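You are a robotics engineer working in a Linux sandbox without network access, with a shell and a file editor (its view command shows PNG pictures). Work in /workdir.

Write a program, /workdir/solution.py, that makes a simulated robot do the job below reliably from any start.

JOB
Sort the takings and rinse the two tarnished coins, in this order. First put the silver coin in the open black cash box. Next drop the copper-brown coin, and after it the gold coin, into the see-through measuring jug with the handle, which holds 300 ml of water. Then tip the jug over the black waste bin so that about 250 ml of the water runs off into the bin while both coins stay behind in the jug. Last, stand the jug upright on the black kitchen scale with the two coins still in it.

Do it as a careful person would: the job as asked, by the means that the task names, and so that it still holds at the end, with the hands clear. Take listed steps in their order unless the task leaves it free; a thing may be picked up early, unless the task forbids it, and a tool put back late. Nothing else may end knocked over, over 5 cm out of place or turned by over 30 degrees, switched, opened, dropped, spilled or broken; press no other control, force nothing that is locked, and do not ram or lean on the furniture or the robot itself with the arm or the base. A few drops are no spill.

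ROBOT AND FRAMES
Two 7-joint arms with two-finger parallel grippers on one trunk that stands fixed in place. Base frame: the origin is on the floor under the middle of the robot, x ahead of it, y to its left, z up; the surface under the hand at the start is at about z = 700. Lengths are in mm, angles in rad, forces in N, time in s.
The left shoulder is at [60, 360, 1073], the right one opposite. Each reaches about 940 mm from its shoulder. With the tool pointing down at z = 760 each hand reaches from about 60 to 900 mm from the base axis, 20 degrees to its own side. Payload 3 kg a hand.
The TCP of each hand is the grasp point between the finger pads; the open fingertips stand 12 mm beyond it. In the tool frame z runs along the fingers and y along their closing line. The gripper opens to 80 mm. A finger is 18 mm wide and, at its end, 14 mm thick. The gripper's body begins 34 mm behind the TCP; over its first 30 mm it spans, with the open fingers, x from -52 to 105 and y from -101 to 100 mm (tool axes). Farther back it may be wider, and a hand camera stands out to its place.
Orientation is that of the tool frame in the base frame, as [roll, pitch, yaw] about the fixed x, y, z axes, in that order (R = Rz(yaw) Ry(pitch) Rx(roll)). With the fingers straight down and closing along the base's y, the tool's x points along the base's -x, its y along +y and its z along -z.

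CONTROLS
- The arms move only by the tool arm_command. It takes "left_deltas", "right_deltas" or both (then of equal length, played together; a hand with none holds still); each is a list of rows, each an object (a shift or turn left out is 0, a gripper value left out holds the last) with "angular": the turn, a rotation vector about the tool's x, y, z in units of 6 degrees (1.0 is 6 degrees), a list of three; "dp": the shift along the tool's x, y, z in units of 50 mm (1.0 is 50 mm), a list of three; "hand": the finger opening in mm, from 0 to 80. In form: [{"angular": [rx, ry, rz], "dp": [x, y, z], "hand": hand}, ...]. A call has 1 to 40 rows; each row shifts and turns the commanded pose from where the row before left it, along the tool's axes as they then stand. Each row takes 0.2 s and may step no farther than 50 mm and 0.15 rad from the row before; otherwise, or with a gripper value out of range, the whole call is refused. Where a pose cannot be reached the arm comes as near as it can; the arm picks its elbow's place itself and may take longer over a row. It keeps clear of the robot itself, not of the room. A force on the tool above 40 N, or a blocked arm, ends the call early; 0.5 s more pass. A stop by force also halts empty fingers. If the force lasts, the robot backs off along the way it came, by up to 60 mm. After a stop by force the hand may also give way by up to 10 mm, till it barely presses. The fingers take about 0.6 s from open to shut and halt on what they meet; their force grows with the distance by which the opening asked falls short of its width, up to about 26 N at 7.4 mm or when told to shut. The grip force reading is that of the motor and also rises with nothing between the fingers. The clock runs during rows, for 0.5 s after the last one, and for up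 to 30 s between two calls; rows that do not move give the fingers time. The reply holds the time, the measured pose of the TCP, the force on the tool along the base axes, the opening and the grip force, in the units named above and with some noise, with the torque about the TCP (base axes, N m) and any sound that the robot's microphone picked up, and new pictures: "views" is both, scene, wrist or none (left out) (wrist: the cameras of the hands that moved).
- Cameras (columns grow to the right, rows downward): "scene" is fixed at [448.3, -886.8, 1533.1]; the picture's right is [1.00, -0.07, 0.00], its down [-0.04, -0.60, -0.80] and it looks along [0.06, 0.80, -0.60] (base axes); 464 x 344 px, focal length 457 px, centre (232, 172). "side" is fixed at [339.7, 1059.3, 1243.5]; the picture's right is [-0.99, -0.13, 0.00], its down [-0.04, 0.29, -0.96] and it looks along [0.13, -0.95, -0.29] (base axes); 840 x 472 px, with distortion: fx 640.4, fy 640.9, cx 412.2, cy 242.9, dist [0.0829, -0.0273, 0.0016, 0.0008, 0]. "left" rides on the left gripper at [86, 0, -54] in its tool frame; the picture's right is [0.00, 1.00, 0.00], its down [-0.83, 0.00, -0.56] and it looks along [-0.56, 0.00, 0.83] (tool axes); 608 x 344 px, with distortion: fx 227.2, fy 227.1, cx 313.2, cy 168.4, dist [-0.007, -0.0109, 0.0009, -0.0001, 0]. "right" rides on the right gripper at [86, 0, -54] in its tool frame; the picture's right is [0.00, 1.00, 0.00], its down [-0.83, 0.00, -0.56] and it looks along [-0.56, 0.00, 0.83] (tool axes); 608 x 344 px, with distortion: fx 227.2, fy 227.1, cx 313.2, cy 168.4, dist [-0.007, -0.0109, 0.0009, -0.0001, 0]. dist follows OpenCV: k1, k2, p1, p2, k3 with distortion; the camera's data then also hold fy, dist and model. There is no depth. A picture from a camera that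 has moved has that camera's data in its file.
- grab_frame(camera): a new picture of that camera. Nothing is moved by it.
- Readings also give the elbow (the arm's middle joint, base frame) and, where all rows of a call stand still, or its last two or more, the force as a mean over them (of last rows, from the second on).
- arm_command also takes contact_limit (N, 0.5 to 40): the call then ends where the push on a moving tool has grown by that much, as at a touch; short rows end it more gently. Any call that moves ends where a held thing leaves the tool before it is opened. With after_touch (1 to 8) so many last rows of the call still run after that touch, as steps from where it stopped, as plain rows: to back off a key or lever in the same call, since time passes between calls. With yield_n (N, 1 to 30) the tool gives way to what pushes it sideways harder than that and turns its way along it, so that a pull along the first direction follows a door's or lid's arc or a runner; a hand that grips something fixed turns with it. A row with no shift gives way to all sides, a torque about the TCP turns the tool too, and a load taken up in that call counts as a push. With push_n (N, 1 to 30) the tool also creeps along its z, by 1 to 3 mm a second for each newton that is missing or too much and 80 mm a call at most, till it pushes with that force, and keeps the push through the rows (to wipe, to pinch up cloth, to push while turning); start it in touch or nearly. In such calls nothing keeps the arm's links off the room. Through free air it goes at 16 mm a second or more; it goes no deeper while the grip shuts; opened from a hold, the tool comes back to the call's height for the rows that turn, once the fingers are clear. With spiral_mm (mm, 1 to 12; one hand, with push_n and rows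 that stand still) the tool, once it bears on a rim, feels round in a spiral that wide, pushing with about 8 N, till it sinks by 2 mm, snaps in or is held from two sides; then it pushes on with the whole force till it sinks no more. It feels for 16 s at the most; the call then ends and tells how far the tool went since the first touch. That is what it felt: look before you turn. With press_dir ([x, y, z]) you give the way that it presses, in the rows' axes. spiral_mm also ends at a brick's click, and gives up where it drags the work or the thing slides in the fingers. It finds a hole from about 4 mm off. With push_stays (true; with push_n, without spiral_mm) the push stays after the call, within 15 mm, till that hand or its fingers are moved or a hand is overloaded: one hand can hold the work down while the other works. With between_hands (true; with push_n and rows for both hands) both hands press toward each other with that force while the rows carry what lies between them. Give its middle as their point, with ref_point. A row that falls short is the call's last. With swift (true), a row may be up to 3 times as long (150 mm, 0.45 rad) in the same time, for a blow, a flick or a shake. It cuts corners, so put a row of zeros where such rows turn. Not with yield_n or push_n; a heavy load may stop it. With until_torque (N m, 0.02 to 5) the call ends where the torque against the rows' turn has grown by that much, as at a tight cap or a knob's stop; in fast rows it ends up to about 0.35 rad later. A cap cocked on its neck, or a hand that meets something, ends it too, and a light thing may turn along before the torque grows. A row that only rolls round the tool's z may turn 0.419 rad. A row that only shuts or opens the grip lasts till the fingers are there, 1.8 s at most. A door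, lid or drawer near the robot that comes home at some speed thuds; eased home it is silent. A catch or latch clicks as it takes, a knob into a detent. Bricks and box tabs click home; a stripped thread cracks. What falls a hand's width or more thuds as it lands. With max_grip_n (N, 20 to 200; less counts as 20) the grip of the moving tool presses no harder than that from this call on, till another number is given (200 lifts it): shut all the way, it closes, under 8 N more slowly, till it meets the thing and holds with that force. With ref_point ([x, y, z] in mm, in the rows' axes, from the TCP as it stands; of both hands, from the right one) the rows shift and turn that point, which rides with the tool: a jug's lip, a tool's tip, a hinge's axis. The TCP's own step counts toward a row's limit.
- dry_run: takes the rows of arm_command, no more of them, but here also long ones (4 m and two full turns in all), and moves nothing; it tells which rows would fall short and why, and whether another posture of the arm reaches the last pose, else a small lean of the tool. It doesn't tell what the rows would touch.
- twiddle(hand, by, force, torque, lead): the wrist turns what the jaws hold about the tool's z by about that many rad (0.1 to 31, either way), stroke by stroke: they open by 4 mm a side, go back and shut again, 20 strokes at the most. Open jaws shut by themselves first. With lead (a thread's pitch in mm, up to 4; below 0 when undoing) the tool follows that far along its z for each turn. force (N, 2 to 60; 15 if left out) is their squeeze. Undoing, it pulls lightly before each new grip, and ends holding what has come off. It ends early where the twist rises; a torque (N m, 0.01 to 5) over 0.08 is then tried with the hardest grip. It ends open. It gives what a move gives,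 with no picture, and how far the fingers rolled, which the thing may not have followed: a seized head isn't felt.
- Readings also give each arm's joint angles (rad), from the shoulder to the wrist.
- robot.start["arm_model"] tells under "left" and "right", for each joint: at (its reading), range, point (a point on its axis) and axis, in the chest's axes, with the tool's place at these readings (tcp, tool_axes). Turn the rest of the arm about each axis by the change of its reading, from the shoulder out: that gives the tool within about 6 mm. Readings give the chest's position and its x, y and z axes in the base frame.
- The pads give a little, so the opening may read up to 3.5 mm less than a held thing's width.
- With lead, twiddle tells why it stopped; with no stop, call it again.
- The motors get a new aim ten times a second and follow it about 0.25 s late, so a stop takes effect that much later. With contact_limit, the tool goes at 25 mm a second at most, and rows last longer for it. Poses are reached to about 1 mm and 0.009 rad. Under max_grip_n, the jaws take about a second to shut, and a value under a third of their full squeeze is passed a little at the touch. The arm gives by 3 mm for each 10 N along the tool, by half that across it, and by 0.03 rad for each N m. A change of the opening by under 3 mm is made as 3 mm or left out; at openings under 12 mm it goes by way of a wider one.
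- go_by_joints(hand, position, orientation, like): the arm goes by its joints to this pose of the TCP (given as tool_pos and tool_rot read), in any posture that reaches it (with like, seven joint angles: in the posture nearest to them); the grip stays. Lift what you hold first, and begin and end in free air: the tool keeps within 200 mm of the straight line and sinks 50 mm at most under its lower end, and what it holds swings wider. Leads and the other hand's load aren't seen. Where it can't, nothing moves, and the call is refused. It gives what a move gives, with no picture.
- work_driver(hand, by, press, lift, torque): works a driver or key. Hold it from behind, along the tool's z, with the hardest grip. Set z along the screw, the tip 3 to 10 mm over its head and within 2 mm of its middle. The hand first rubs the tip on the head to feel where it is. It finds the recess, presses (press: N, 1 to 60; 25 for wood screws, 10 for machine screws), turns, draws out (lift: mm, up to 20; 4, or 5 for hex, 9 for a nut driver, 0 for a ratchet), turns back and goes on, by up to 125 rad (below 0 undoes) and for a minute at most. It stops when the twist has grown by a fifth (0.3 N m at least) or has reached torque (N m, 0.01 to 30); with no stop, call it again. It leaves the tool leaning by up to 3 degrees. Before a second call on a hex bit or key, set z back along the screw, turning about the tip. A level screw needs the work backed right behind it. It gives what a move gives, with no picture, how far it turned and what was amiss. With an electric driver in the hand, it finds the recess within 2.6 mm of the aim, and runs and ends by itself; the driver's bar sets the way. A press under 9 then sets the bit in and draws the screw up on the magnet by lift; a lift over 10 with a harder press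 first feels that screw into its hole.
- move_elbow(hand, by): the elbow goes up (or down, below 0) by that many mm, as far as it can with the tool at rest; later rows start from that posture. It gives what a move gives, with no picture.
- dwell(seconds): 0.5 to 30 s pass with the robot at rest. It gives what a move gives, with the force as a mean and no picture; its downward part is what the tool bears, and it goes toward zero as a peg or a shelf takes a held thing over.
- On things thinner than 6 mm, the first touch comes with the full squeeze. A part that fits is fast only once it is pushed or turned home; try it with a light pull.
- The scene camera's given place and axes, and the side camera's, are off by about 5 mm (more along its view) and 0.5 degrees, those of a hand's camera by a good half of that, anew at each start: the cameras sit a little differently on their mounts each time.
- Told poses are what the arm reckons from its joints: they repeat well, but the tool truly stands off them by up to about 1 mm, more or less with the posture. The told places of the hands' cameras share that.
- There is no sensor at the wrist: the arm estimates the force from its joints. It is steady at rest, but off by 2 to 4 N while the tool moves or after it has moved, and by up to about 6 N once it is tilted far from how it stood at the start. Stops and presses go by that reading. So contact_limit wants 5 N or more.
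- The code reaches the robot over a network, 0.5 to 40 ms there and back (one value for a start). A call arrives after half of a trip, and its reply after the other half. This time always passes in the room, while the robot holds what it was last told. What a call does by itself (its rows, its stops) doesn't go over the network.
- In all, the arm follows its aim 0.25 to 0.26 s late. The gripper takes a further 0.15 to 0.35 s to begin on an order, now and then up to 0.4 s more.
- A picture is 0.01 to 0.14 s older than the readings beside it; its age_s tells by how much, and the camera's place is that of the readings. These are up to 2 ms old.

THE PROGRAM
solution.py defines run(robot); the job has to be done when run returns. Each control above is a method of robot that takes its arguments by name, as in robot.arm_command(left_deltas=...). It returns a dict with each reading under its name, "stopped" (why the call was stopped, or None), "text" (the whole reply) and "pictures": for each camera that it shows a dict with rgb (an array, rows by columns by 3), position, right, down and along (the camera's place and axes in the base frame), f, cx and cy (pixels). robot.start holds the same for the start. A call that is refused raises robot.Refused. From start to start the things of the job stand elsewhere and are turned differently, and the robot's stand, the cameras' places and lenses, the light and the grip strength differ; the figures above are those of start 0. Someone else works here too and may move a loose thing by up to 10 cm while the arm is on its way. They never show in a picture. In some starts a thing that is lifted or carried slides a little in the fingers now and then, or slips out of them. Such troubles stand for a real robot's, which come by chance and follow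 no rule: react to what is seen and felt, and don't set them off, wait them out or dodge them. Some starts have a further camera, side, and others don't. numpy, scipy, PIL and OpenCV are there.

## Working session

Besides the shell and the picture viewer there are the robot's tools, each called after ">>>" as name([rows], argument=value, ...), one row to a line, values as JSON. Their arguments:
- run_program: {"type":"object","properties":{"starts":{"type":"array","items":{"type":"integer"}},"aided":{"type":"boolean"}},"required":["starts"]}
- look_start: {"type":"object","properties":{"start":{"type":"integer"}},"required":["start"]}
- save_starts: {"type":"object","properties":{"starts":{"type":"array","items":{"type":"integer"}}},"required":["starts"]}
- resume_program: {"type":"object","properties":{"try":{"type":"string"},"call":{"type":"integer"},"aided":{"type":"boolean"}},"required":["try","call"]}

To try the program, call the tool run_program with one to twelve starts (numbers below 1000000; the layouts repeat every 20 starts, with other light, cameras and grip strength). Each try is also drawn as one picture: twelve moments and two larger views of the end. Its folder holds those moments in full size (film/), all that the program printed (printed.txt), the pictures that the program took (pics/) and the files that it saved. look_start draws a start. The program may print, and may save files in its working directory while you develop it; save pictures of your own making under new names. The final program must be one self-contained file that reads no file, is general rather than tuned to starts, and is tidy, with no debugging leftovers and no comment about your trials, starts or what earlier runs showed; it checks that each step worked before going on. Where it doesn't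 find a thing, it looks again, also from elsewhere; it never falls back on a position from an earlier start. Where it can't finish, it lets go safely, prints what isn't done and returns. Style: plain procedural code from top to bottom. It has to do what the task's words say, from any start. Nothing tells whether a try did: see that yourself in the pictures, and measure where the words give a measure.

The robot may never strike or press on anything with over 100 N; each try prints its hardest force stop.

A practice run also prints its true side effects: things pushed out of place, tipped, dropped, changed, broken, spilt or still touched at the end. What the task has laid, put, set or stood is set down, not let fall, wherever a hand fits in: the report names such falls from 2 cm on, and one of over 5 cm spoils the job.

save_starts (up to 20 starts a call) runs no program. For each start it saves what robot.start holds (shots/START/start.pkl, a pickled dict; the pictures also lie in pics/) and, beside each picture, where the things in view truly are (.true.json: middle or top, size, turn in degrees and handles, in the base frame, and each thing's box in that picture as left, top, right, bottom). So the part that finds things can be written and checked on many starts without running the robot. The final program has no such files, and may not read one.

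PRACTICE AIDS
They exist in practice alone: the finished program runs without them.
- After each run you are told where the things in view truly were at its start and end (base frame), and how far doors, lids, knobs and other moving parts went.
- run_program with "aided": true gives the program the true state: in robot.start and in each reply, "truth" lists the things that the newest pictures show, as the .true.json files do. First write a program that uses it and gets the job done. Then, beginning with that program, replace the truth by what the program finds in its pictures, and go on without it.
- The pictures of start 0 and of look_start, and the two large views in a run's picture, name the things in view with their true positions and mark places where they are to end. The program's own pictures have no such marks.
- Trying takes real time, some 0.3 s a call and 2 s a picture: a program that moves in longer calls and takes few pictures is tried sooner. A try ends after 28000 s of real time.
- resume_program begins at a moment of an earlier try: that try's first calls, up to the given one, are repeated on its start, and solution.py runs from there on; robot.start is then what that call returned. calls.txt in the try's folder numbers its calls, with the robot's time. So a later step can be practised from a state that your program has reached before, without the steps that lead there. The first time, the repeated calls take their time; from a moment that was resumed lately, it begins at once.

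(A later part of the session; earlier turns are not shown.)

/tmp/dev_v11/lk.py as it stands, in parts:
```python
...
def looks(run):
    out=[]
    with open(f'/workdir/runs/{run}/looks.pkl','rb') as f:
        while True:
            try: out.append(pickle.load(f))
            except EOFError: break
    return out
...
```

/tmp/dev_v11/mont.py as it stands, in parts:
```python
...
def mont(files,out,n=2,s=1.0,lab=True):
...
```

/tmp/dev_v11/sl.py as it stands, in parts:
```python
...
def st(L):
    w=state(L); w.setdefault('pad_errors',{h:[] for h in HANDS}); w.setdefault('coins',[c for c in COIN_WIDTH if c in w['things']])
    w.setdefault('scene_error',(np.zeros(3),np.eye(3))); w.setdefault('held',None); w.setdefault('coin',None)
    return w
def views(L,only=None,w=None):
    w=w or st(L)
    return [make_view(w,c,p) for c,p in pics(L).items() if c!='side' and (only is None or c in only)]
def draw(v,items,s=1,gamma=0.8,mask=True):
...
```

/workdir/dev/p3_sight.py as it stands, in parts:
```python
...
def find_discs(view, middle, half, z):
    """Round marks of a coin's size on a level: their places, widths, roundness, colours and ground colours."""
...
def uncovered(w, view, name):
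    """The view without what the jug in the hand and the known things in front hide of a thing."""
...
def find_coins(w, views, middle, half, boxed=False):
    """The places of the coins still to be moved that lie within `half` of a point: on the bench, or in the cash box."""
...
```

```bash
cd /workdir/dev; grep -v "survey<\|park" ../runs/013_start50/trace.txt | head -14 | cut -c1-220; cat > g6.py <<'E'
from sl import *
Ls=looks('013_start50'); ims=[]
for L in [L for L in Ls if L['tag']=='check_place' and L['name']=='silver'][:2]:
    w=st(L); v=views(L)[0]; u=uncovered(w,v,'box')
    print(find_coins(w,[v],w['things']['silver'],125,True),w['last'])
    print([(d['place'],round(d['width'],1),round(d['roundness'],2),d['colour']) for d in find_discs(u,w['things']['silver'],60,706)])
    ims.append(draw(u,[],1))
mont(ims,'/tmp/m.png',2,1)
E
python3 g6.py
```

```text
6 59.5 move<reach<travel<survey left 12 [419.5, 169.4, 1200.3] [3.14, -0.251, -3.042] F [0.1, 0.3, -1.7] w 80.1 q [-0.16, -0.39, 0.48, 2.06, 0.27, 1.67, 0.36]  
8 62.0 move<reach<travel<survey left 7 [650.4, 200.9, 1179.2] [-3.14, -0.225, 3.094] F [1.2, 0.8, -0.9] w 80.1 q [-0.13, 0.37, 0.48, 1.31, -0.1, 1.72, 0.3]  
11 68.1 move<reach<travel<survey right 12 [421.2, -169.7, 1200.5] [-3.136, -0.241, 3.037] F [-1.2, 0.1, -0.3] w 79.5 q [0.12, -0.35, 0.26, 2.06, 0.19, 1.64, 0.44]  
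13 70.2 move<reach<travel<survey right 7 [650.2, -199.7, 1178.2] [3.133, -0.223, -3.093] F [-1.7, -1.3, 0.9] w 79.5 q [0.08, 0.34, 0.21, 1.31, -0.01, 1.72, 0.24]  
  SURVEY missing [] ['silver e1.9 y0', 'bin e0.8 y0', 'jug e1.1 y-0', 'scale e2.1 y-0', 'box e1.6 y-0', 'gold e1.0 y0', 'copper e3.2 y0'] {'silver': [680.3, -327.8, 0.0], 'bin': [509.48, 350.57, 0.0], 'jug': [519.17, -51
  PINCH silver [ 680. -328.    0.] -10.55 right [ 6.02 -0.26]
  SLIDE silver right (np.float64(2.1081653382446843), 0.5, -0.28) [ 680.29985665 -327.80007577    0.        ] [ 720.29985665 -327.80007577  704.        ]
15 80.2 set_opening<touch_coin<slide_coin<slide_coin right 1 [649.9, -199.7, 1178.5] [3.133, -0.222, -3.088] F [-1.4, -1.5, 0.7] w 0.0 q [0.08, 0.34, 0.21, 1.31, -0.01, 1.71, 0.24]  
16 84.5 move<reach<travel<touch_coin right 17 [734.7, -365.9, 832.9] [2.866, 0.501, -1.031] F [-0.4, 0.3, 0.4] w 0.0 q [-0.26, 1.11, 0.34, 0.95, -0.06, 1.62, -2.19]  
  check jug 4.2 jug e2.7 y-1 [141.75   0.56]
20 85.9 move<reach<touch_coin<slide_coin right 1 [734.5, -364.8, 832.1] [2.855, 0.496, -1.039] F [-0.8, 0.5, 0.4] w 0.0 q [-0.26, 1.11, 0.34, 0.95, -0.06, 1.63, -2.18]  
  check silver 1.5 silver e1.5 y0 
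22 88.0 move<reach<touch_coin<slide_coin right 6 [687.8, -339.6, 747.0] [2.862, 0.503, -1.035] F [-1.8, 0.3, 0.5] w 0.0 q [-0.29, 1.06, 0.35, 1.3, -0.06, 1.33, -2.18]  
29 97.5 move<reach<travel<survey left 12 [420.1, 170.0, 1199.5] [3.138, -0.251, -3.04] F [1.0, 0.3, -1.5] w 80.1 q [-0.58, -0.52, 0.78, 2.05, 0.41, 1.74, 0.21]  
{'silver': array([ 681.6 , -328.45,    0.  ])} [(array([ 681.6 , -328.45,    0.  ]), array([1.99, 0.03, 0.03]))]
[(array([ 681.6 , -328.45,    0.  ]), np.float64(21.8), np.float32(0.96), array([5.14, 5.09, 5.01], dtype=float32))]
{} []
[]
```

View /tmp/m.png

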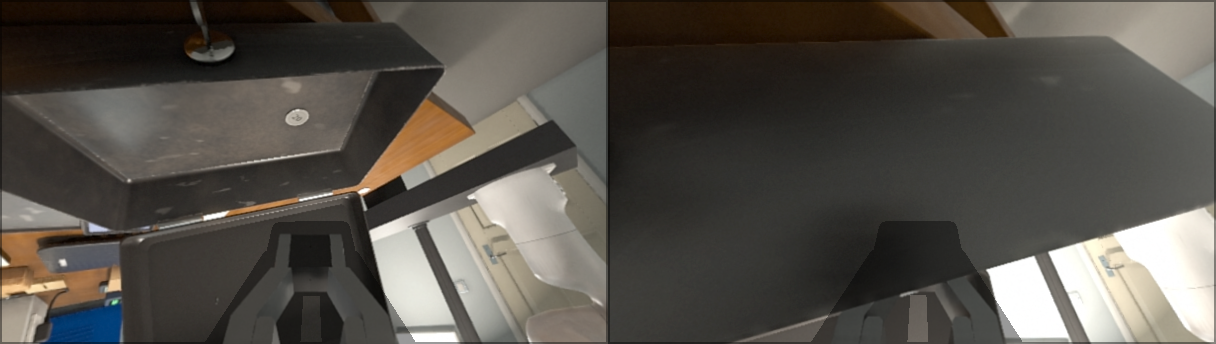

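```bash
cd /workdir/dev; wc -l p*.py; cat build.sh mkres.sh; cat p1_head.py
```

```text
  162 p1_head.py
  275 p2_motion.py
  499 p3_sight.py
  171 p4_plan.py
  342 p5_job.py
 1449 total
#!/bin/bash
cd /workdir/dev
case $1 in
 truth) cat p1_head.py p2_motion.py p4_plan.py p5_job.py hook_log.py hook_truth.py > ../solution.py;;
 log) cat p1_head.py p2_motion.py p3_sight.py p4_plan.py p5_job.py hook_log.py hook_sight.py > ../solution.py;;
 final) cat p1_head.py p2_motion.py p3_sight.py p4_plan.py p5_job.py > ../solution.py;;
esac
python3 -m py_compile ../solution.py && wc -l ../solution.py
#!/bin/bash
# mkres.sh "python code run on w before the first survey" [nsteps to skip] [last step]
cd /workdir/dev; ./build.sh log
cat >> ../solution.py <<EOF

_survey = survey
def survey(w):
    if not DEV.get('began'):
        DEV['began'] = 1
        steps = inspect.stack(0)[1].frame.f_locals['steps']
        steps[:] = steps[${2:-0}:${3:-5}]
        $1
    _survey(w)
_slide_coin = slide_coin
def slide_coin(w, name, hand, slant, goal):
    T('  SLIDE', name, hand, slant, w['things'][name], goal); _slide_coin(w, name, hand, slant, goal); T('  SLID to', w['things'][name])
EOF
"""Sort three coins, rinse two of them in the jug, pour the water off and stand the jug on the scale.

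Lengths are in mm and angles in rad, in the robot's base frame unless said otherwise.
A thing's place is (x, y, yaw) on the bench. `w` is a dict with the robot, its latest
readings and all that is known of the room.
"""
from itertools import product

import cv2
import numpy as np
from scipy import ndimage
from scipy.optimize import linear_sum_assignment
from scipy.spatial.transform import Rotation, Slerp

UP = np.array([0.0, 0.0, 1.0])
HANDS = ("left", "right")
BENCH = 700.0
TRAVEL_HEIGHT = BENCH + 340
SEARCH_MIDDLE, SEARCH_HALF = (650.0, 0.0), 520.0
TRIES = 4

COIN_WIDTH = {"silver": 21.0, "copper": 26.0, "gold": 23.0}
# Colours as the logarithms of green over red and of blue over green.
COIN_TINT = {"silver": (-0.07, -0.09), "copper": (-0.45, -0.45), "gold": (-0.26, -0.7)}
COIN_OPENING = 42.0

# The jug's own frame: origin under the middle of its base, x toward the handle, z up.
JUG_HEIGHT = 145.0
JUG_LIP = np.array([-72.0, 0.0, 144.0])
JUG_GRIP = np.array([78.0, 0.0, 114.0])
JUG_GRIP_WIDTH, JUG_OPENING = 48.0, 76.0
REGRIP_COST = 0.55
WATER_ML, POUR_ML = 300.0, 250.0
# The water that the jug can keep (ml) at a tilt toward its spout (degrees).
KEPT_ML, KEPT_TILT = (4, 26, 45, 71, 129, 188, 300), (84.8, 81.3, 78.4, 75.5, 70.2, 65.2, 56.0)

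BIN_HEIGHT, BIN_RADIUS = 270.0, 120.0
BOX_HALF = np.array([125.0, 84.0, 26.5])
LID_ANGLE = np.radians(105)
BOX_FLOOR = 4.0
SCALE_HALF = np.array([81.0, 107.0, 9.0])
SCALE_HEIGHT, PAN_OFFSET = 18.0, 18.0


class Failed(Exception):
    """A step of the job cannot be finished."""


# ---------------------------------------------------------------- geometry

def unit(v):
    return v / np.linalg.norm(v)


def wrap(angle):
    return (angle + np.pi) % (2 * np.pi) - np.pi


def heading(yaw):
    return np.array([np.cos(yaw), np.sin(yaw), 0.0])


def bearing(v):
    return np.arctan2(v[..., 1], v[..., 0])


def turns(count):
    return np.arange(count) * 2 * np.pi / count


def about(axis, angle):
    return Rotation.from_euler(axis, angle).as_matrix()


def at_height(place, z):
    return np.array([place[0], place[1], z])


def tool_down(yaw, lean=0.0):
    """Fingers down, the camera looking toward yaw; with lean they point that way too."""
    return about("z", yaw) @ about("y", -lean) @ np.diag([-1.0, 1.0, -1.0])


def tool_yaw(R):
    return np.arctan2(-R[..., 1, 0] - R[..., 0, 1], R[..., 1, 1] - R[..., 0, 0])


def open_lid():
    """The middle, axes and half sizes of the cash box's lid; the hinge is at +y."""
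    axes = about("x", -LID_ANGLE)
    hinge = np.array([0.0, BOX_HALF[1], 2 * BOX_HALF[2]])
    half = np.array([BOX_HALF[0], BOX_HALF[1], 13.0])
    return hinge + axes @ [0, -half[1], half[2]], axes, half


def place_frame(place, z=BENCH):
    return at_height(place, z), about("z", place[2])


def rim_distance(aside, above):
    return np.hypot(np.maximum(aside, 0), np.maximum(above, 0)) + np.minimum(np.maximum(aside, above), 0)


def cone_distance(X, place, low_radius, top_radius, low, top):
    radius = np.interp(X[..., 2], [low, top], [low_radius, top_radius])
    return rim_distance(np.linalg.norm(X[..., :2] - place[:2], axis=-1) - radius, X[..., 2] - top)


def block_distance(X, middle, axes, half):
    outside = np.abs((X - middle) @ axes) - half
    return np.linalg.norm(np.maximum(outside, 0), axis=-1) + np.minimum(outside.max(-1), 0)


def solid_distance(name, X):
    """How far points in a thing's own frame are outside it, or outside the cash box's lid or the walls of its tray."""
    if name == "jug":
        cones = (0, 50, 60, 0, 145), (-57, 0, 16, 100, 145), (72, 12, 12, 0, 137), (90, 13, 13, 0, 137)
        return np.min([cone_distance(X, (out, 0), *cone) for out, *cone in cones], 0)
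    if name == "box":
        return np.minimum(block_distance(X, UP * BOX_HALF[2], np.eye(3), BOX_HALF), solid_distance("lid", X))
    if name == "lid":
        return block_distance(X, *open_lid())
    if name == "tray":
        aside = np.abs(block_distance(X[..., :2], 0, np.eye(2), BOX_HALF[:2] - 3)) - 3
        return rim_distance(aside, X[..., 2] - 2 * BOX_HALF[2])
    if name == "scale":
        return block_distance(X, (0, -PAN_OFFSET, SCALE_HALF[2]), np.eye(3), SCALE_HALF)
    if name == "bin":
        return cone_distance(X, (0, 0), 99, BIN_RADIUS + 3, 0, BIN_HEIGHT)
    return cone_distance(X, (0, 0), 14, 14, 0, 2)


def ground(w, place):
    """The height of what a thing at this place stands on."""
    for name, height in (("scale", SCALE_HEIGHT), ("box", BOX_FLOOR)):
        if name in w["things"]:
            origin, axes = place_frame(w["things"][name])
            if solid_distance(name, (at_height(place, BENCH + 9) - origin) @ axes) < 0:
                return BENCH + height
    return BENCH


def thing_frame(w, name):
    place = w["things"][name]
    return place_frame(place, BENCH if name in ("bin", "box", "scale") else ground(w, place))


def lies_in_box(w, place):
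    return ground(w, place) == BENCH + BOX_FLOOR


def things_distance(w, X, ignore):
    """How far points are from the nearest of the known things."""
    distance = np.full(X.shape[:-1], np.inf)
    for name in w["things"]:
        origin, axes = thing_frame(w, name)
        for part in ("tray", "lid") if name == "box" else (name,):
            if part not in ignore:
                distance = np.minimum(distance, solid_distance(part, (X - origin) @ axes))
    return distance
```

```bash
cd /workdir/dev; cat p2_motion.py p4_plan.py
```

```text
# ---------------------------------------------------------------- the arms

STRAIGHT_ELBOW = 0.47
FOLDED_WRIST = -0.25

# Balls (x, y, z, radius) in the tool frame that enclose the hand, its camera and the last links.
HAND_BALLS = np.array(
    [(0, y, z, 31) for y in range(-78, 79, 26) for z in (-62, -85)]
    + [(-39, y, z, 17) for y in (-7, 7) for z in (-55, -72)]
    + [(94, 0, -66, 24), (55, 0, -85, 15), (0, -68, -130, 27)]
    + [(0, 0, -130, 47), (0, 0, -165, 47), (0, 0, -207, 58), (0, 0, -240, 50)], float)
# The same for the jug, in its own frame.
JUG_BALLS = np.array(
    [(0, 0, 50, 54), (0, 0, 90, 58), (-60, 0, 133, 15), (94, 0, 38, 13), (94, 0, 75, 13)]
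    + [(r * np.cos(a), r * np.sin(a), z, 15) for r, z in ((38, 13), (46, 132))
       for a in turns(8)], float)


def read_arm(start, hand):
    """The arm's joint axes and limits in the base frame."""
    model = start["arm_model"][hand]
    axes, origin = np.array(start["chest axes"]).T, np.array(start["chest position"])
    limits = np.array(model["range"])
    arm = {"at": np.array(model["at"]), "low": limits[:, 0], "high": limits[:, 1],
           "point": np.array(model["point"]) @ axes.T + origin,
           "axis": np.array([unit(axes @ a) for a in model["axis"]]),
           "tcp": axes @ model["tcp"] + origin,
           "R": Rotation.from_matrix(axes @ np.array(model["tool_axes"]).T).as_matrix()}
    arm["shoulder"] = arm["point"][0]
    arm["roll_sign"] = -np.sign(arm["axis"][6] @ arm["R"][:, 2])
    side = np.sign(arm["shoulder"][1])
    arm["rest"] = np.array([520.0, side * 560, BENCH + 580]), tool_down(-side * 1.25, 0.35)
    arm["parked"] = inverse(arm, arm["rest"][0][None], arm["rest"][1][None])[0]
    return arm


def forward(arm, q):
    """Tool places, tool axes, joint places and joint axes for rows of joint angles."""
    R, shift = np.tile(np.eye(3), (len(q), 1, 1)), np.zeros((len(q), 3))
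    points, axes = np.zeros((2, len(q), 7, 3))
    for j in range(7):
        points[:, j], axes[:, j] = R @ arm["point"][j] + shift, R @ arm["axis"][j]
        R = R @ Rotation.from_rotvec(np.outer(q[:, j] - arm["at"][j], arm["axis"][j])).as_matrix()
        shift = points[:, j] - R @ arm["point"][j]
    return R @ arm["tcp"] + shift, R @ arm["R"], points, axes


def inverse(arm, P, R, q=None):
    """Joint angles with the elbow up for rows of tool poses, and the ease of each (rad to spare)."""
    middle, half = (arm["low"] + arm["high"]) / 2, (arm["high"] - arm["low"]) / 2
    rounds = 24 if q is None else 9
    if q is None:
        out = bearing(P - arm["shoulder"])
        q = np.tile([0.0, 0.4, 0.0, 1.9, 0.0, 0.85, 0.0], (len(P), 1))
        q[:, 0] = out * arm["axis"][0, 2]
        q[:, 6] = middle[6] + wrap(arm["roll_sign"] * (tool_yaw(R) - out) - middle[6])
    for i in range(rounds + 1):
        tcp, axes_now, points, axes = forward(arm, q)
        miss = np.c_[(P - tcp) / 300, Rotation.from_matrix(R @ axes_now.transpose(0, 2, 1)).as_rotvec()]
        if i == rounds:
            break
        Jt = np.concatenate([np.cross(axes, tcp[:, None] - points) / 300, axes], 2)
        J = Jt.transpose(0, 2, 1)
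        drift = -0.4 * ((q - middle) / half) ** 7 - 0.2 * q * np.eye(7)[2]
        drift = drift[..., None] * (i < rounds - 3)
        step = (Jt @ np.linalg.solve(J @ Jt + 2e-3 * np.eye(6), miss[..., None] - J @ drift) + drift)[..., 0]
        q = np.clip(q + step / np.maximum(1, np.abs(step).max(1, keepdims=True) / 0.4), arm["low"], arm["high"])
    ease = np.minimum(q - arm["low"], arm["high"] - q).min(1)
    ease = np.minimum(ease, np.minimum(q[:, 3] - STRAIGHT_ELBOW, q[:, 5] - FOLDED_WRIST))
    short = 300 * np.linalg.norm(miss, axis=1)
    return q, np.where(short < 3, ease, -0.2 - short / 100)


def hand_balls(opening, grip=None):
    """Balls for the fingers, the hand and a jug in it; the fingers' are small, as they may come close."""
    fingers = [(0, s * (opening / 2 + out), z, -2) for s in (-1, 1) for out, z in ((7, 8), (14, -18))]
    balls = np.vstack([HAND_BALLS, fingers])
    if grip is None:
        return balls
    return np.vstack([balls, np.c_[(JUG_BALLS[:, :3] - grip[0]) @ grip[1], JUG_BALLS[:, 3]]])


def arm_balls(arm, q, balls):
    """Middles (pose, ball, xyz) and radii of the balls round a whole arm."""
    tcp, R, points, axes = forward(arm, q)
    elbow, wrist, across = points[:, 3], points[:, 5], axes[:, 5]
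    links = [wrist + t * (elbow - wrist) + bulge * across
             for t, bulge in ((0, 0), (0, 65), (0.2, 55), (0.4, 35), (0.6, 0), (0.8, 0), (1, 0))]
    hand = tcp[:, None] + balls[:, :3] @ R.transpose(0, 2, 1)
    return np.concatenate([hand, np.stack(links, 1)], 1), np.r_[balls[:, 3], np.full(len(links), 63.0)]


def clearance(w, hand, q, balls, ignore=()):
    """How far the arm stays from the things, the bench, the robot's stand and the other, parked arm."""
    X, radii = arm_balls(w["arm"][hand], q, balls)
    room = [things_distance(w, X, ignore), block_distance(X, (0, 0, 370), np.eye(3), (180, 480, 370))]
    room += [cone_distance(X, arm["shoulder"], 75, 75, 0, arm["shoulder"][2]) for arm in w["arm"].values()]
    other = w["arm"][other_hand(hand)]
    middles, sizes = arm_balls(other, other["parked"], HAND_BALLS[::3])
    room += [np.linalg.norm(X - middle, axis=-1) - size - 30 for middle, size in zip(middles[0], sizes)]
    gaps = np.min(room, 0) - radii
    body = len(HAND_BALLS)
    return np.minimum(gaps.min(1), (X[:, :body, 2] - radii[:body]).min(1) - BENCH + 10)


def rate_paths(w, hand, paths, balls, ignore=(), q=None):
    """Follow paths (lists of poses) in thought; the first joint angles, least ease and least clearance of each."""
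    ease, gap, first = np.inf, np.inf, None
    for poses in zip(*paths):
        q, spare = inverse(w["arm"][hand], np.array([p for p, _ in poses]), np.array([R for _, R in poses]), q)
        ease, gap = np.minimum(ease, spare), np.minimum(gap, clearance(w, hand, q, balls, ignore))
        first = q if first is None else first
    return first, ease, gap


def merit(ease, gap, wanted_gap=25.0):
    """0 where reach and room are ample, -1 where either is used up."""
    ease, gap = np.minimum(ease / 0.45 - 1, 0), np.minimum(gap / wanted_gap - 1, 0)
    return np.minimum(ease, gap) + 0.1 * np.maximum(ease, gap)


# ---------------------------------------------------------------- moving

def other_hand(hand):
    return HANDS[1 - HANDS.index(hand)]


def joints(w, hand):
    return np.array(w["now"][hand + "_joint angles"])


def opening(w, hand):
    return w["now"][hand + "_grip_width"]


def tool_pose(w, hand):
    return np.array(w["now"][hand + "_tool_pos"]), Rotation.from_euler("xyz", w["now"][hand + "_tool_rot"]).as_matrix()


def call(w, control, **arguments):
    reply = getattr(w["robot"], control)(**arguments)
    w["now"].update(reply)
    return reply


def make_rows(poses, step, turn):
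    """Rows of arm_command through the poses, which start and end softly."""
    P, R = np.array([p for p, _ in poses]), Rotation.from_matrix(np.array([R for _, R in poses]))
    effort = np.maximum(np.linalg.norm(np.diff(P, axis=0), axis=1) / step, (R[:-1].inv() * R[1:]).magnitude() / turn)
    knots = np.r_[0, np.cumsum(effort + 1e-6)]
    count = int(np.ceil(knots[-1]))
    shares = np.r_[0, 0.5, np.ones(count - 1), 0.5] if count > 2 else np.r_[0, np.ones(count)]
    times = np.minimum(np.cumsum(shares) / count, 1) * knots[-1]
    P, R = np.stack([np.interp(times, knots, c) for c in P.T], 1), Slerp(knots, R)(times)
    shifts = R[:-1].inv().apply(np.diff(P, axis=0)) / 50
    turns = (R[:-1].inv() * R[1:]).as_rotvec() / np.radians(6)
    return [{"dp": dp.tolist(), "angular": angular.tolist()} for dp, angular in zip(shifts, turns)]


def pose_error(w, hand, pose):
    p, R = tool_pose(w, hand)
    return max(np.linalg.norm(p - pose[0]), 100 * Rotation.from_matrix(R.T @ pose[1]).magnitude())


def move(w, hand, poses, step=45.0, turn=0.14, **options):
    """Lead the tool through the poses; False if the robot stopped it on the way."""
    rows = make_rows([tool_pose(w, hand)] + list(poses), step, turn)
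    for i in range(0, len(rows), 40):
        if call(w, "arm_command", **{hand + "_deltas": rows[i:i + 40]}, **options)["stopped"]:
            return False
    return True


def reach(w, hand, poses, step=45.0, turn=0.14, within=2.0):
    """Move, and make up for what is left at the end; False if the tool did not get there."""
    if not move(w, hand, poses, step, turn):
        return False
    for _ in range(2):
        if within < pose_error(w, hand, poses[-1]) < 40 and not move(w, hand, poses[-1:], step, turn):
            return False
    return pose_error(w, hand, poses[-1]) < within + 3


def set_opening(w, hand, width):
    if abs(opening(w, hand) - width) > 1.5:
        call(w, "arm_command", **{hand + "_deltas": [{"hand": width}]})


def touch_down(w, hand, pose):
    """Creep toward the pose; True if something was met before it."""
    return not move(w, hand, [pose], step=1.5, contact_limit=5)


def backed_off(pose, distance):
    return pose[0] - distance * pose[1][:, 2], pose[1]


def raised(pose, height):
    return pose[0] + UP * height, pose[1]


def route(w, hand, goal, balls, ignore=(), lowest=0.0, risk=None):
    """A clear way to the goal: up, across (turning the way the wrist allows) and down."""
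    arm, (p0, R0), (p1, R1) = w["arm"][hand], tool_pose(w, hand), goal
    q0, q1 = joints(w, hand), inverse(arm, p1[None], R1[None])[0][0]
    swing = arm["roll_sign"] * (q1[6] - q0[6]) + wrap(bearing(p1 - arm["shoulder"]) - bearing(p0 - arm["shoulder"]))
    swing += wrap(tool_yaw(R1) - tool_yaw(R0) - swing)
    shares = np.linspace(0, 1, 15)
    leans = Slerp([0, 1], Rotation.from_matrix([R0, about("z", -swing) @ R1]))(shares).as_matrix()
    turned = [about("z", t * swing) @ lean for t, lean in zip(shares, leans)]
    aside = heading(bearing(p1 - p0) + np.pi / 2)
    from_ends = np.linalg.norm((p1 - p0)[:2]) * np.array([shares, 1 - shares])
    paths, costs = [], []
    heights = np.r_[BENCH + np.array([0, 130, 180, 240, 300, 350]), max(p0[2], p1[2]) + np.array([0, 30])]
    for height, slope, bow in product(heights, (np.inf, 1.4, 0.7), (0, -70, 70, -150, 150)):
        line = p0 + np.outer(shares, p1 - p0) + np.outer(bow * np.sin(np.pi * shares), aside)
        ramps = ((from_ends + 1) * slope + [[p0[2]], [p1[2]]]).min(0)
        line[:, 2] = np.maximum(np.maximum(line[:, 2], lowest), np.minimum(height, ramps))
        paths.append([((p0 + line[0]) / 2, R0), *zip(line, turned), ((p1 + line[-1]) / 2, R1), goal])
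        points = np.vstack([p0, line, p1])
        costs.append(np.linalg.norm(np.diff(points, axis=0), axis=1).sum() / 2500 + (risk(points) if risk else 0))
    _, ease, gap = rate_paths(w, hand, paths, balls, ignore, np.tile(q0, (len(paths), 1)))
    best = np.argmax(merit(ease + 0.2, gap, 35.0) - costs)
    if gap[best] < 2 or ease[best] < -0.2:
        return None
    return paths[best]


def lift_elbow(w, hand):
    """Bring an elbow that has sunk outward, toward what may stand beside the robot, up again."""
    arm, (p, R) = w["arm"][hand], tool_pose(w, hand)
    sunk = forward(arm, inverse(arm, p[None], R[None])[0])[2][0, 3, 2] - w["now"][hand + "_elbow"][2]
    if sunk > 25:
        call(w, "move_elbow", hand=hand, by=float(sunk))


def travel(w, hand, goal):
    """Bring an empty hand to a pose in free air."""
    lift_elbow(w, hand)
    balls = hand_balls(opening(w, hand))
    path = route(w, hand, goal, balls, lowest=BENCH + 130)
    if path and reach(w, hand, path, within=4):
        return True
    p, R = tool_pose(w, hand)
    move(w, hand, [(at_height(p, max(p[2], TRAVEL_HEIGHT)), R)])
    above = at_height(goal[0], max(goal[0][2], TRAVEL_HEIGHT))
    try:
        call(w, "go_by_joints", hand=hand, position=above.tolist(),
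             orientation=Rotation.from_matrix(goal[1]).as_euler("xyz").tolist(),
             like=inverse(w["arm"][hand], above[None], goal[1][None])[0][0].tolist())
    except w["robot"].Refused:
        return False
    return reach(w, hand, [goal], within=4)


def park(w, hand):
    """Out of the other arm's way, with the camera on the bench."""
    if pose_error(w, hand, w["arm"][hand]["rest"]) > 15:
        travel(w, hand, w["arm"][hand]["rest"])
        lift_elbow(w, hand)


def go_and_look(w, hand, target, away_from=None):
    """Bring the hand's camera over a point, from another side than `away_from`; the yaw taken."""
    options = [(yaw, height) for yaw in turns(12) for height in (230, 330)]
    poses = [(target + UP * height - 0.35 * height * heading(yaw), tool_down(yaw)) for yaw, height in options]
    _, ease, gap = rate_paths(w, hand, [[pose] for pose in poses], hand_balls(opening(w, hand)))
    values = merit(ease, gap, 45.0) - [height / 1500 for _, height in options]
    if away_from is not None:
        values -= [0.4 * max(0, np.cos(yaw - away_from)) for yaw, _ in options]
    best = np.argmax(values)
    travel(w, hand, poses[best])
    return options[best][0]


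# ---------------------------------------------------------------- planning

# How far above the place of release a coin is brought before it is lowered.
HOVER = {"box": 56.0, "jug": 110.0}


def toward_shoulder(w, hand, place):
    return heading(bearing(w["arm"][hand]["shoulder"] - place))


def merits(w, hand, paths, balls, ignore, wanted_gap=25.0):
    return merit(*rate_paths(w, hand, paths, balls, ignore)[1:], wanted_gap)


def best_of(options, values):
    return values.max(), options[np.argmax(values)]


def pinch_pose(point, yaw, lean):
    """The fingertips on the ground at both sides of a coin, which lies by their lowest edge if they lean."""
    slant = abs(lean)
    ahead = 12 * np.sin(slant) - 9 * np.cos(slant) + np.interp(slant, [0, 0.1, 0.17, 0.35], [9, 4.5, 2, 0.3])
    depth = 12 * np.cos(slant) + 9 * np.sin(slant)
    return point + depth * UP - np.sign(lean) * ahead * heading(yaw), tool_down(yaw, lean)


def press_pose(point, yaw, lean, roll):
    """The shut fingers with their lowest corner on top of a coin."""
    R = tool_down(yaw, lean) @ about("x", roll)
    corner = np.append(np.clip(-R[2, :2] / 0.1, -1, 1) * (8, 12), 12)
    return point + 2 * UP - R @ corner, R


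def release_pose(w, vessel, spot, yaw, lean):
    """The tool with a coin just over the cash box's floor, the hand clear of its rim, or in the mouth of the jug."""
    place = w["things"][vessel]
    pose = pinch_pose(at_height(place, BENCH) + about("z", place[2]) @ [*spot, 0], yaw, lean)
    return raised(pose, 12 if vessel == "box" else JUG_HEIGHT - 24)


def plan_release(w, hand, name, vessel):
    """Where and how to let go of a coin: (merit, (spot, yaw, lean))."""
    along = w["things"][vessel][2]
    if vessel == "box":
        spots = [(x, y) for x in (0, -35, 35, -70, 70) for y in (0, -16, -32)]
        options = [(spot, along + yaw, 0) for spot in spots for yaw in turns(12)]
        costs = [np.hypot(spot[0], spot[1] + 20) / 400 + 0.1 * abs(np.cos(yaw - along)) for spot, yaw, _ in options]
    else:
        aside = 10 if name == "gold" else -10
        options = [(aside * heading(yaw - along)[:2], yaw, lean) for yaw in turns(24) for lean in (0, 0.2, -0.2)]
        costs = [abs(lean) for _, _, lean in options]
    poses = [release_pose(w, vessel, *option) for option in options]
    paths = [[raised(pose, HOVER[vessel]), raised(pose, 30), pose] for pose in poses]
    costs += np.array([moved_by(w["things"][name], at_height(p, 0)) / 1500 for p, _ in poses])
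    ignore = ("tray",) if vessel == "box" else ("jug",)
    return best_of(options, merits(w, hand, paths, hand_balls(34), ignore) - costs + min(costs))


def coin_merits(w, name, paths, width):
    """For each hand, the merit of each path at a coin; below -9 where it cannot be followed."""
    ratings = [rate_paths(w, hand, paths, hand_balls(width), (name,))[1:] for hand in HANDS]
    return np.array([merit(ease, gap, 18.0) - 9 * ((gap < 0) | (ease < -0.1)) for ease, gap in ratings])


def plan_pinch(w, name, vessel):
    """How to take a coin with the most room, in a hand that reaches its vessel: (merit, hand, (yaw, lean))."""
    options = list(product(turns(48), (0, 0.1, -0.1, 0.17, -0.17, 0.26, -0.26, 0.38, -0.38)))
    poses = [pinch_pose(thing_frame(w, name)[0], *option) for option in options]
    paths = [[backed_off(pose, back) for back in (130, 80, 35, 0)] for pose in poses]
    values = coin_merits(w, name, paths, COIN_OPENING) - [1.6 * abs(lean) for _, lean in options]
    side = np.argmax(values.max(1) + [0.5 * plan_release(w, hand, name, vessel)[0] for hand in HANDS])
    value, slant = best_of(options, values[side])
    return value, HANDS[side], slant


def plan_slide(w, name, vessel, least):
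    """How to slide a coin to where its pinch has more than the least merit: (hand, (yaw, lean, roll), goal) or None."""
    start = thing_frame(w, name)[0]
    goals = level_grid(start, 100, 20, start[2]).reshape(-1, 3)
    room = things_distance(w, np.linspace(start, goals, 15) + UP, (name,))
    goals = [goal for goal, gap in zip(goals, room.min(0))
             if gap > min(12, room[0, 0] - 1) and inside_bench(w, goal) > 25 and moved_by(start, goal) > 10]
    if not goals:
        return None
    slants = list(product(w["things"]["box"][2] + turns(12), (0, 0.17, -0.17)))
    paths = [[pinch_pose(goal, *slant)] for goal in goals for slant in slants]
    values = coin_merits(w, name, paths, COIN_OPENING).reshape(2, len(goals), -1) - [1.6 * abs(lean) for _, lean in slants]
    releases = np.array([0.5 * plan_release(w, hand, name, vessel)[0] for hand in HANDS])
    values = (values.max(2).T + releases - releases.max()).max(1)
    values = np.where(values > least, values, -9) - [moved_by(start, goal) / 400 for goal in goals]

    slants = product(w["things"]["box"][2] + turns(12), (0, 0.25, -0.25, 0.5, -0.5, -0.75), (0, 0.28, -0.28))
    options = list(product(np.argsort(-values)[:6], slants))
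    poses = [press_pose(start, *slant) for _, slant in options]
    paths = [[backed_off(pose, 130), backed_off(pose, 40), pose, (pose[0] + goals[i] - start, pose[1])]
             for pose, (i, _) in zip(poses, options)]
    totals = coin_merits(w, name, paths, 0) + [values[i] - 0.4 * np.hypot(*slant[1:]) for i, slant in options]
    side = np.argmax(totals.max(1))
    total, (i, slant) = best_of(options, totals[side])
    return (HANDS[side], slant, goals[i]) if total > -9 else None


def holding(grip, base, turn):
    """The tool's pose that puts the jug's base and axes there; a grip is the tool's pose in the jug's frame."""
    return base + turn @ grip[0], turn @ grip[1]


def pour_frame(w, hand, way, tilt):
    """The jug's base and axes at a tilt: its foot above the bin's rim, its lip over the bin once water can run."""
    yaw, short = way
    turn = about("z", yaw) @ about("y", -tilt)
    short *= 1 + 3.0 * max(0.0, 1 - tilt / np.radians(50))
    height = BENCH + BIN_HEIGHT + 29 + max(0.0, -(turn @ ([-50, 0, 0] - JUG_LIP))[2])
    lip = at_height(w["things"]["bin"], height) + short * toward_shoulder(w, hand, w["things"]["bin"])
    return lip + 10 * heading(yaw) - turn @ JUG_LIP, turn


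def plan_pour(w, hand, grip):
    """How to tip the jug over the bin: (merit, (the handle's yaw, the stream's way short of the middle))."""
    options = [(yaw, short) for yaw in turns(24) for short in (0, 20, 40, 55, 68, 80)]
    tilts = np.radians([0, 25, 50, 60, 70, 80])
    paths = [[holding(grip, *pour_frame(w, hand, way, tilt)) for tilt in tilts] for way in options]
    costs = [(short / 100) ** 2 for _, short in options]
    return best_of(options, merits(w, hand, paths, hand_balls(50, grip), ("jug",), 20.0) - costs)


def standing_merits(w, hand, grip, stands):
    """The merit of taking or leaving the jug at each (base, yaw)."""
    poses = [holding(grip, base, about("z", yaw)) for base, yaw in stands]
    paths = [[raised(pose, 70), pose, backed_off(pose, 70)] for pose in poses]
    return merits(w, hand, paths, hand_balls(JUG_OPENING), ("jug",))


def plan_weighing(w, hand, grip):
    """How to stand the jug on the scale: (merit, (base, yaw))."""
    pan = at_height(w["things"]["scale"], BENCH + SCALE_HEIGHT)
    stands = [(pan + short * toward_shoulder(w, hand, pan), yaw) for yaw in turns(36) for short in (0, 8, 16)]
    costs = [(np.linalg.norm(base - pan) / 30) ** 2 for base, _ in stands]
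    return best_of(stands, standing_merits(w, hand, grip, stands) - costs)


def plan_grips(w, to_pour):
    """Each way to hold the jug, one finger inside the rim and one outside the handle, with its merit for the rest."""
    plans = []
    for hand in HANDS:
        for lean in (0, 0.09, 0.17, 0.24):
            for side in (1, -1):
                grip = JUG_GRIP, about("y", lean) @ tool_down(side * np.pi / 2)
                value = plan_weighing(w, hand, grip)[0]
                if to_pour:
                    value = max(value, -REGRIP_COST) + plan_pour(w, hand, grip)[0]
                plans.append((value - 1.5 * lean, hand, grip))
    return sorted(plans, key=lambda plan: -plan[0])


def plan_shift(w, name):
    """A free place for the jug a little way off, where it is no longer in the way of this coin."""
    places = w["things"]["jug"] + np.vstack([ring(60, 0), ring(100, 0)])
    room = np.min([things_distance(w, places * [1, 1, 0] + UP * (BENCH + z), ("jug", name)) for z in (1, 140)], 0)
    values = [min(gap, 90) + min(inside_bench(w, place), 90) + min(np.linalg.norm((place - w["things"][name])[:2]), 150) / 2
              - moved_by(w["things"]["jug"], place) / 5 for place, gap in zip(places, room)]
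    return places[np.argmax(values)]


def plan_restand(w, held, wanted):
    """How to stand the jug back on the bench so that another grip can take it: (merit, (base, yaw))."""
    stands = [(thing_frame(w, "jug")[0], w["things"]["jug"][2] + yaw) for yaw in turns(36)]
    costs = [0.05 * abs(wrap(yaw - w["things"]["jug"][2])) for _, yaw in stands]
    return best_of(stands, standing_merits(w, *held, stands) + standing_merits(w, *wanted, stands) - costs)
```

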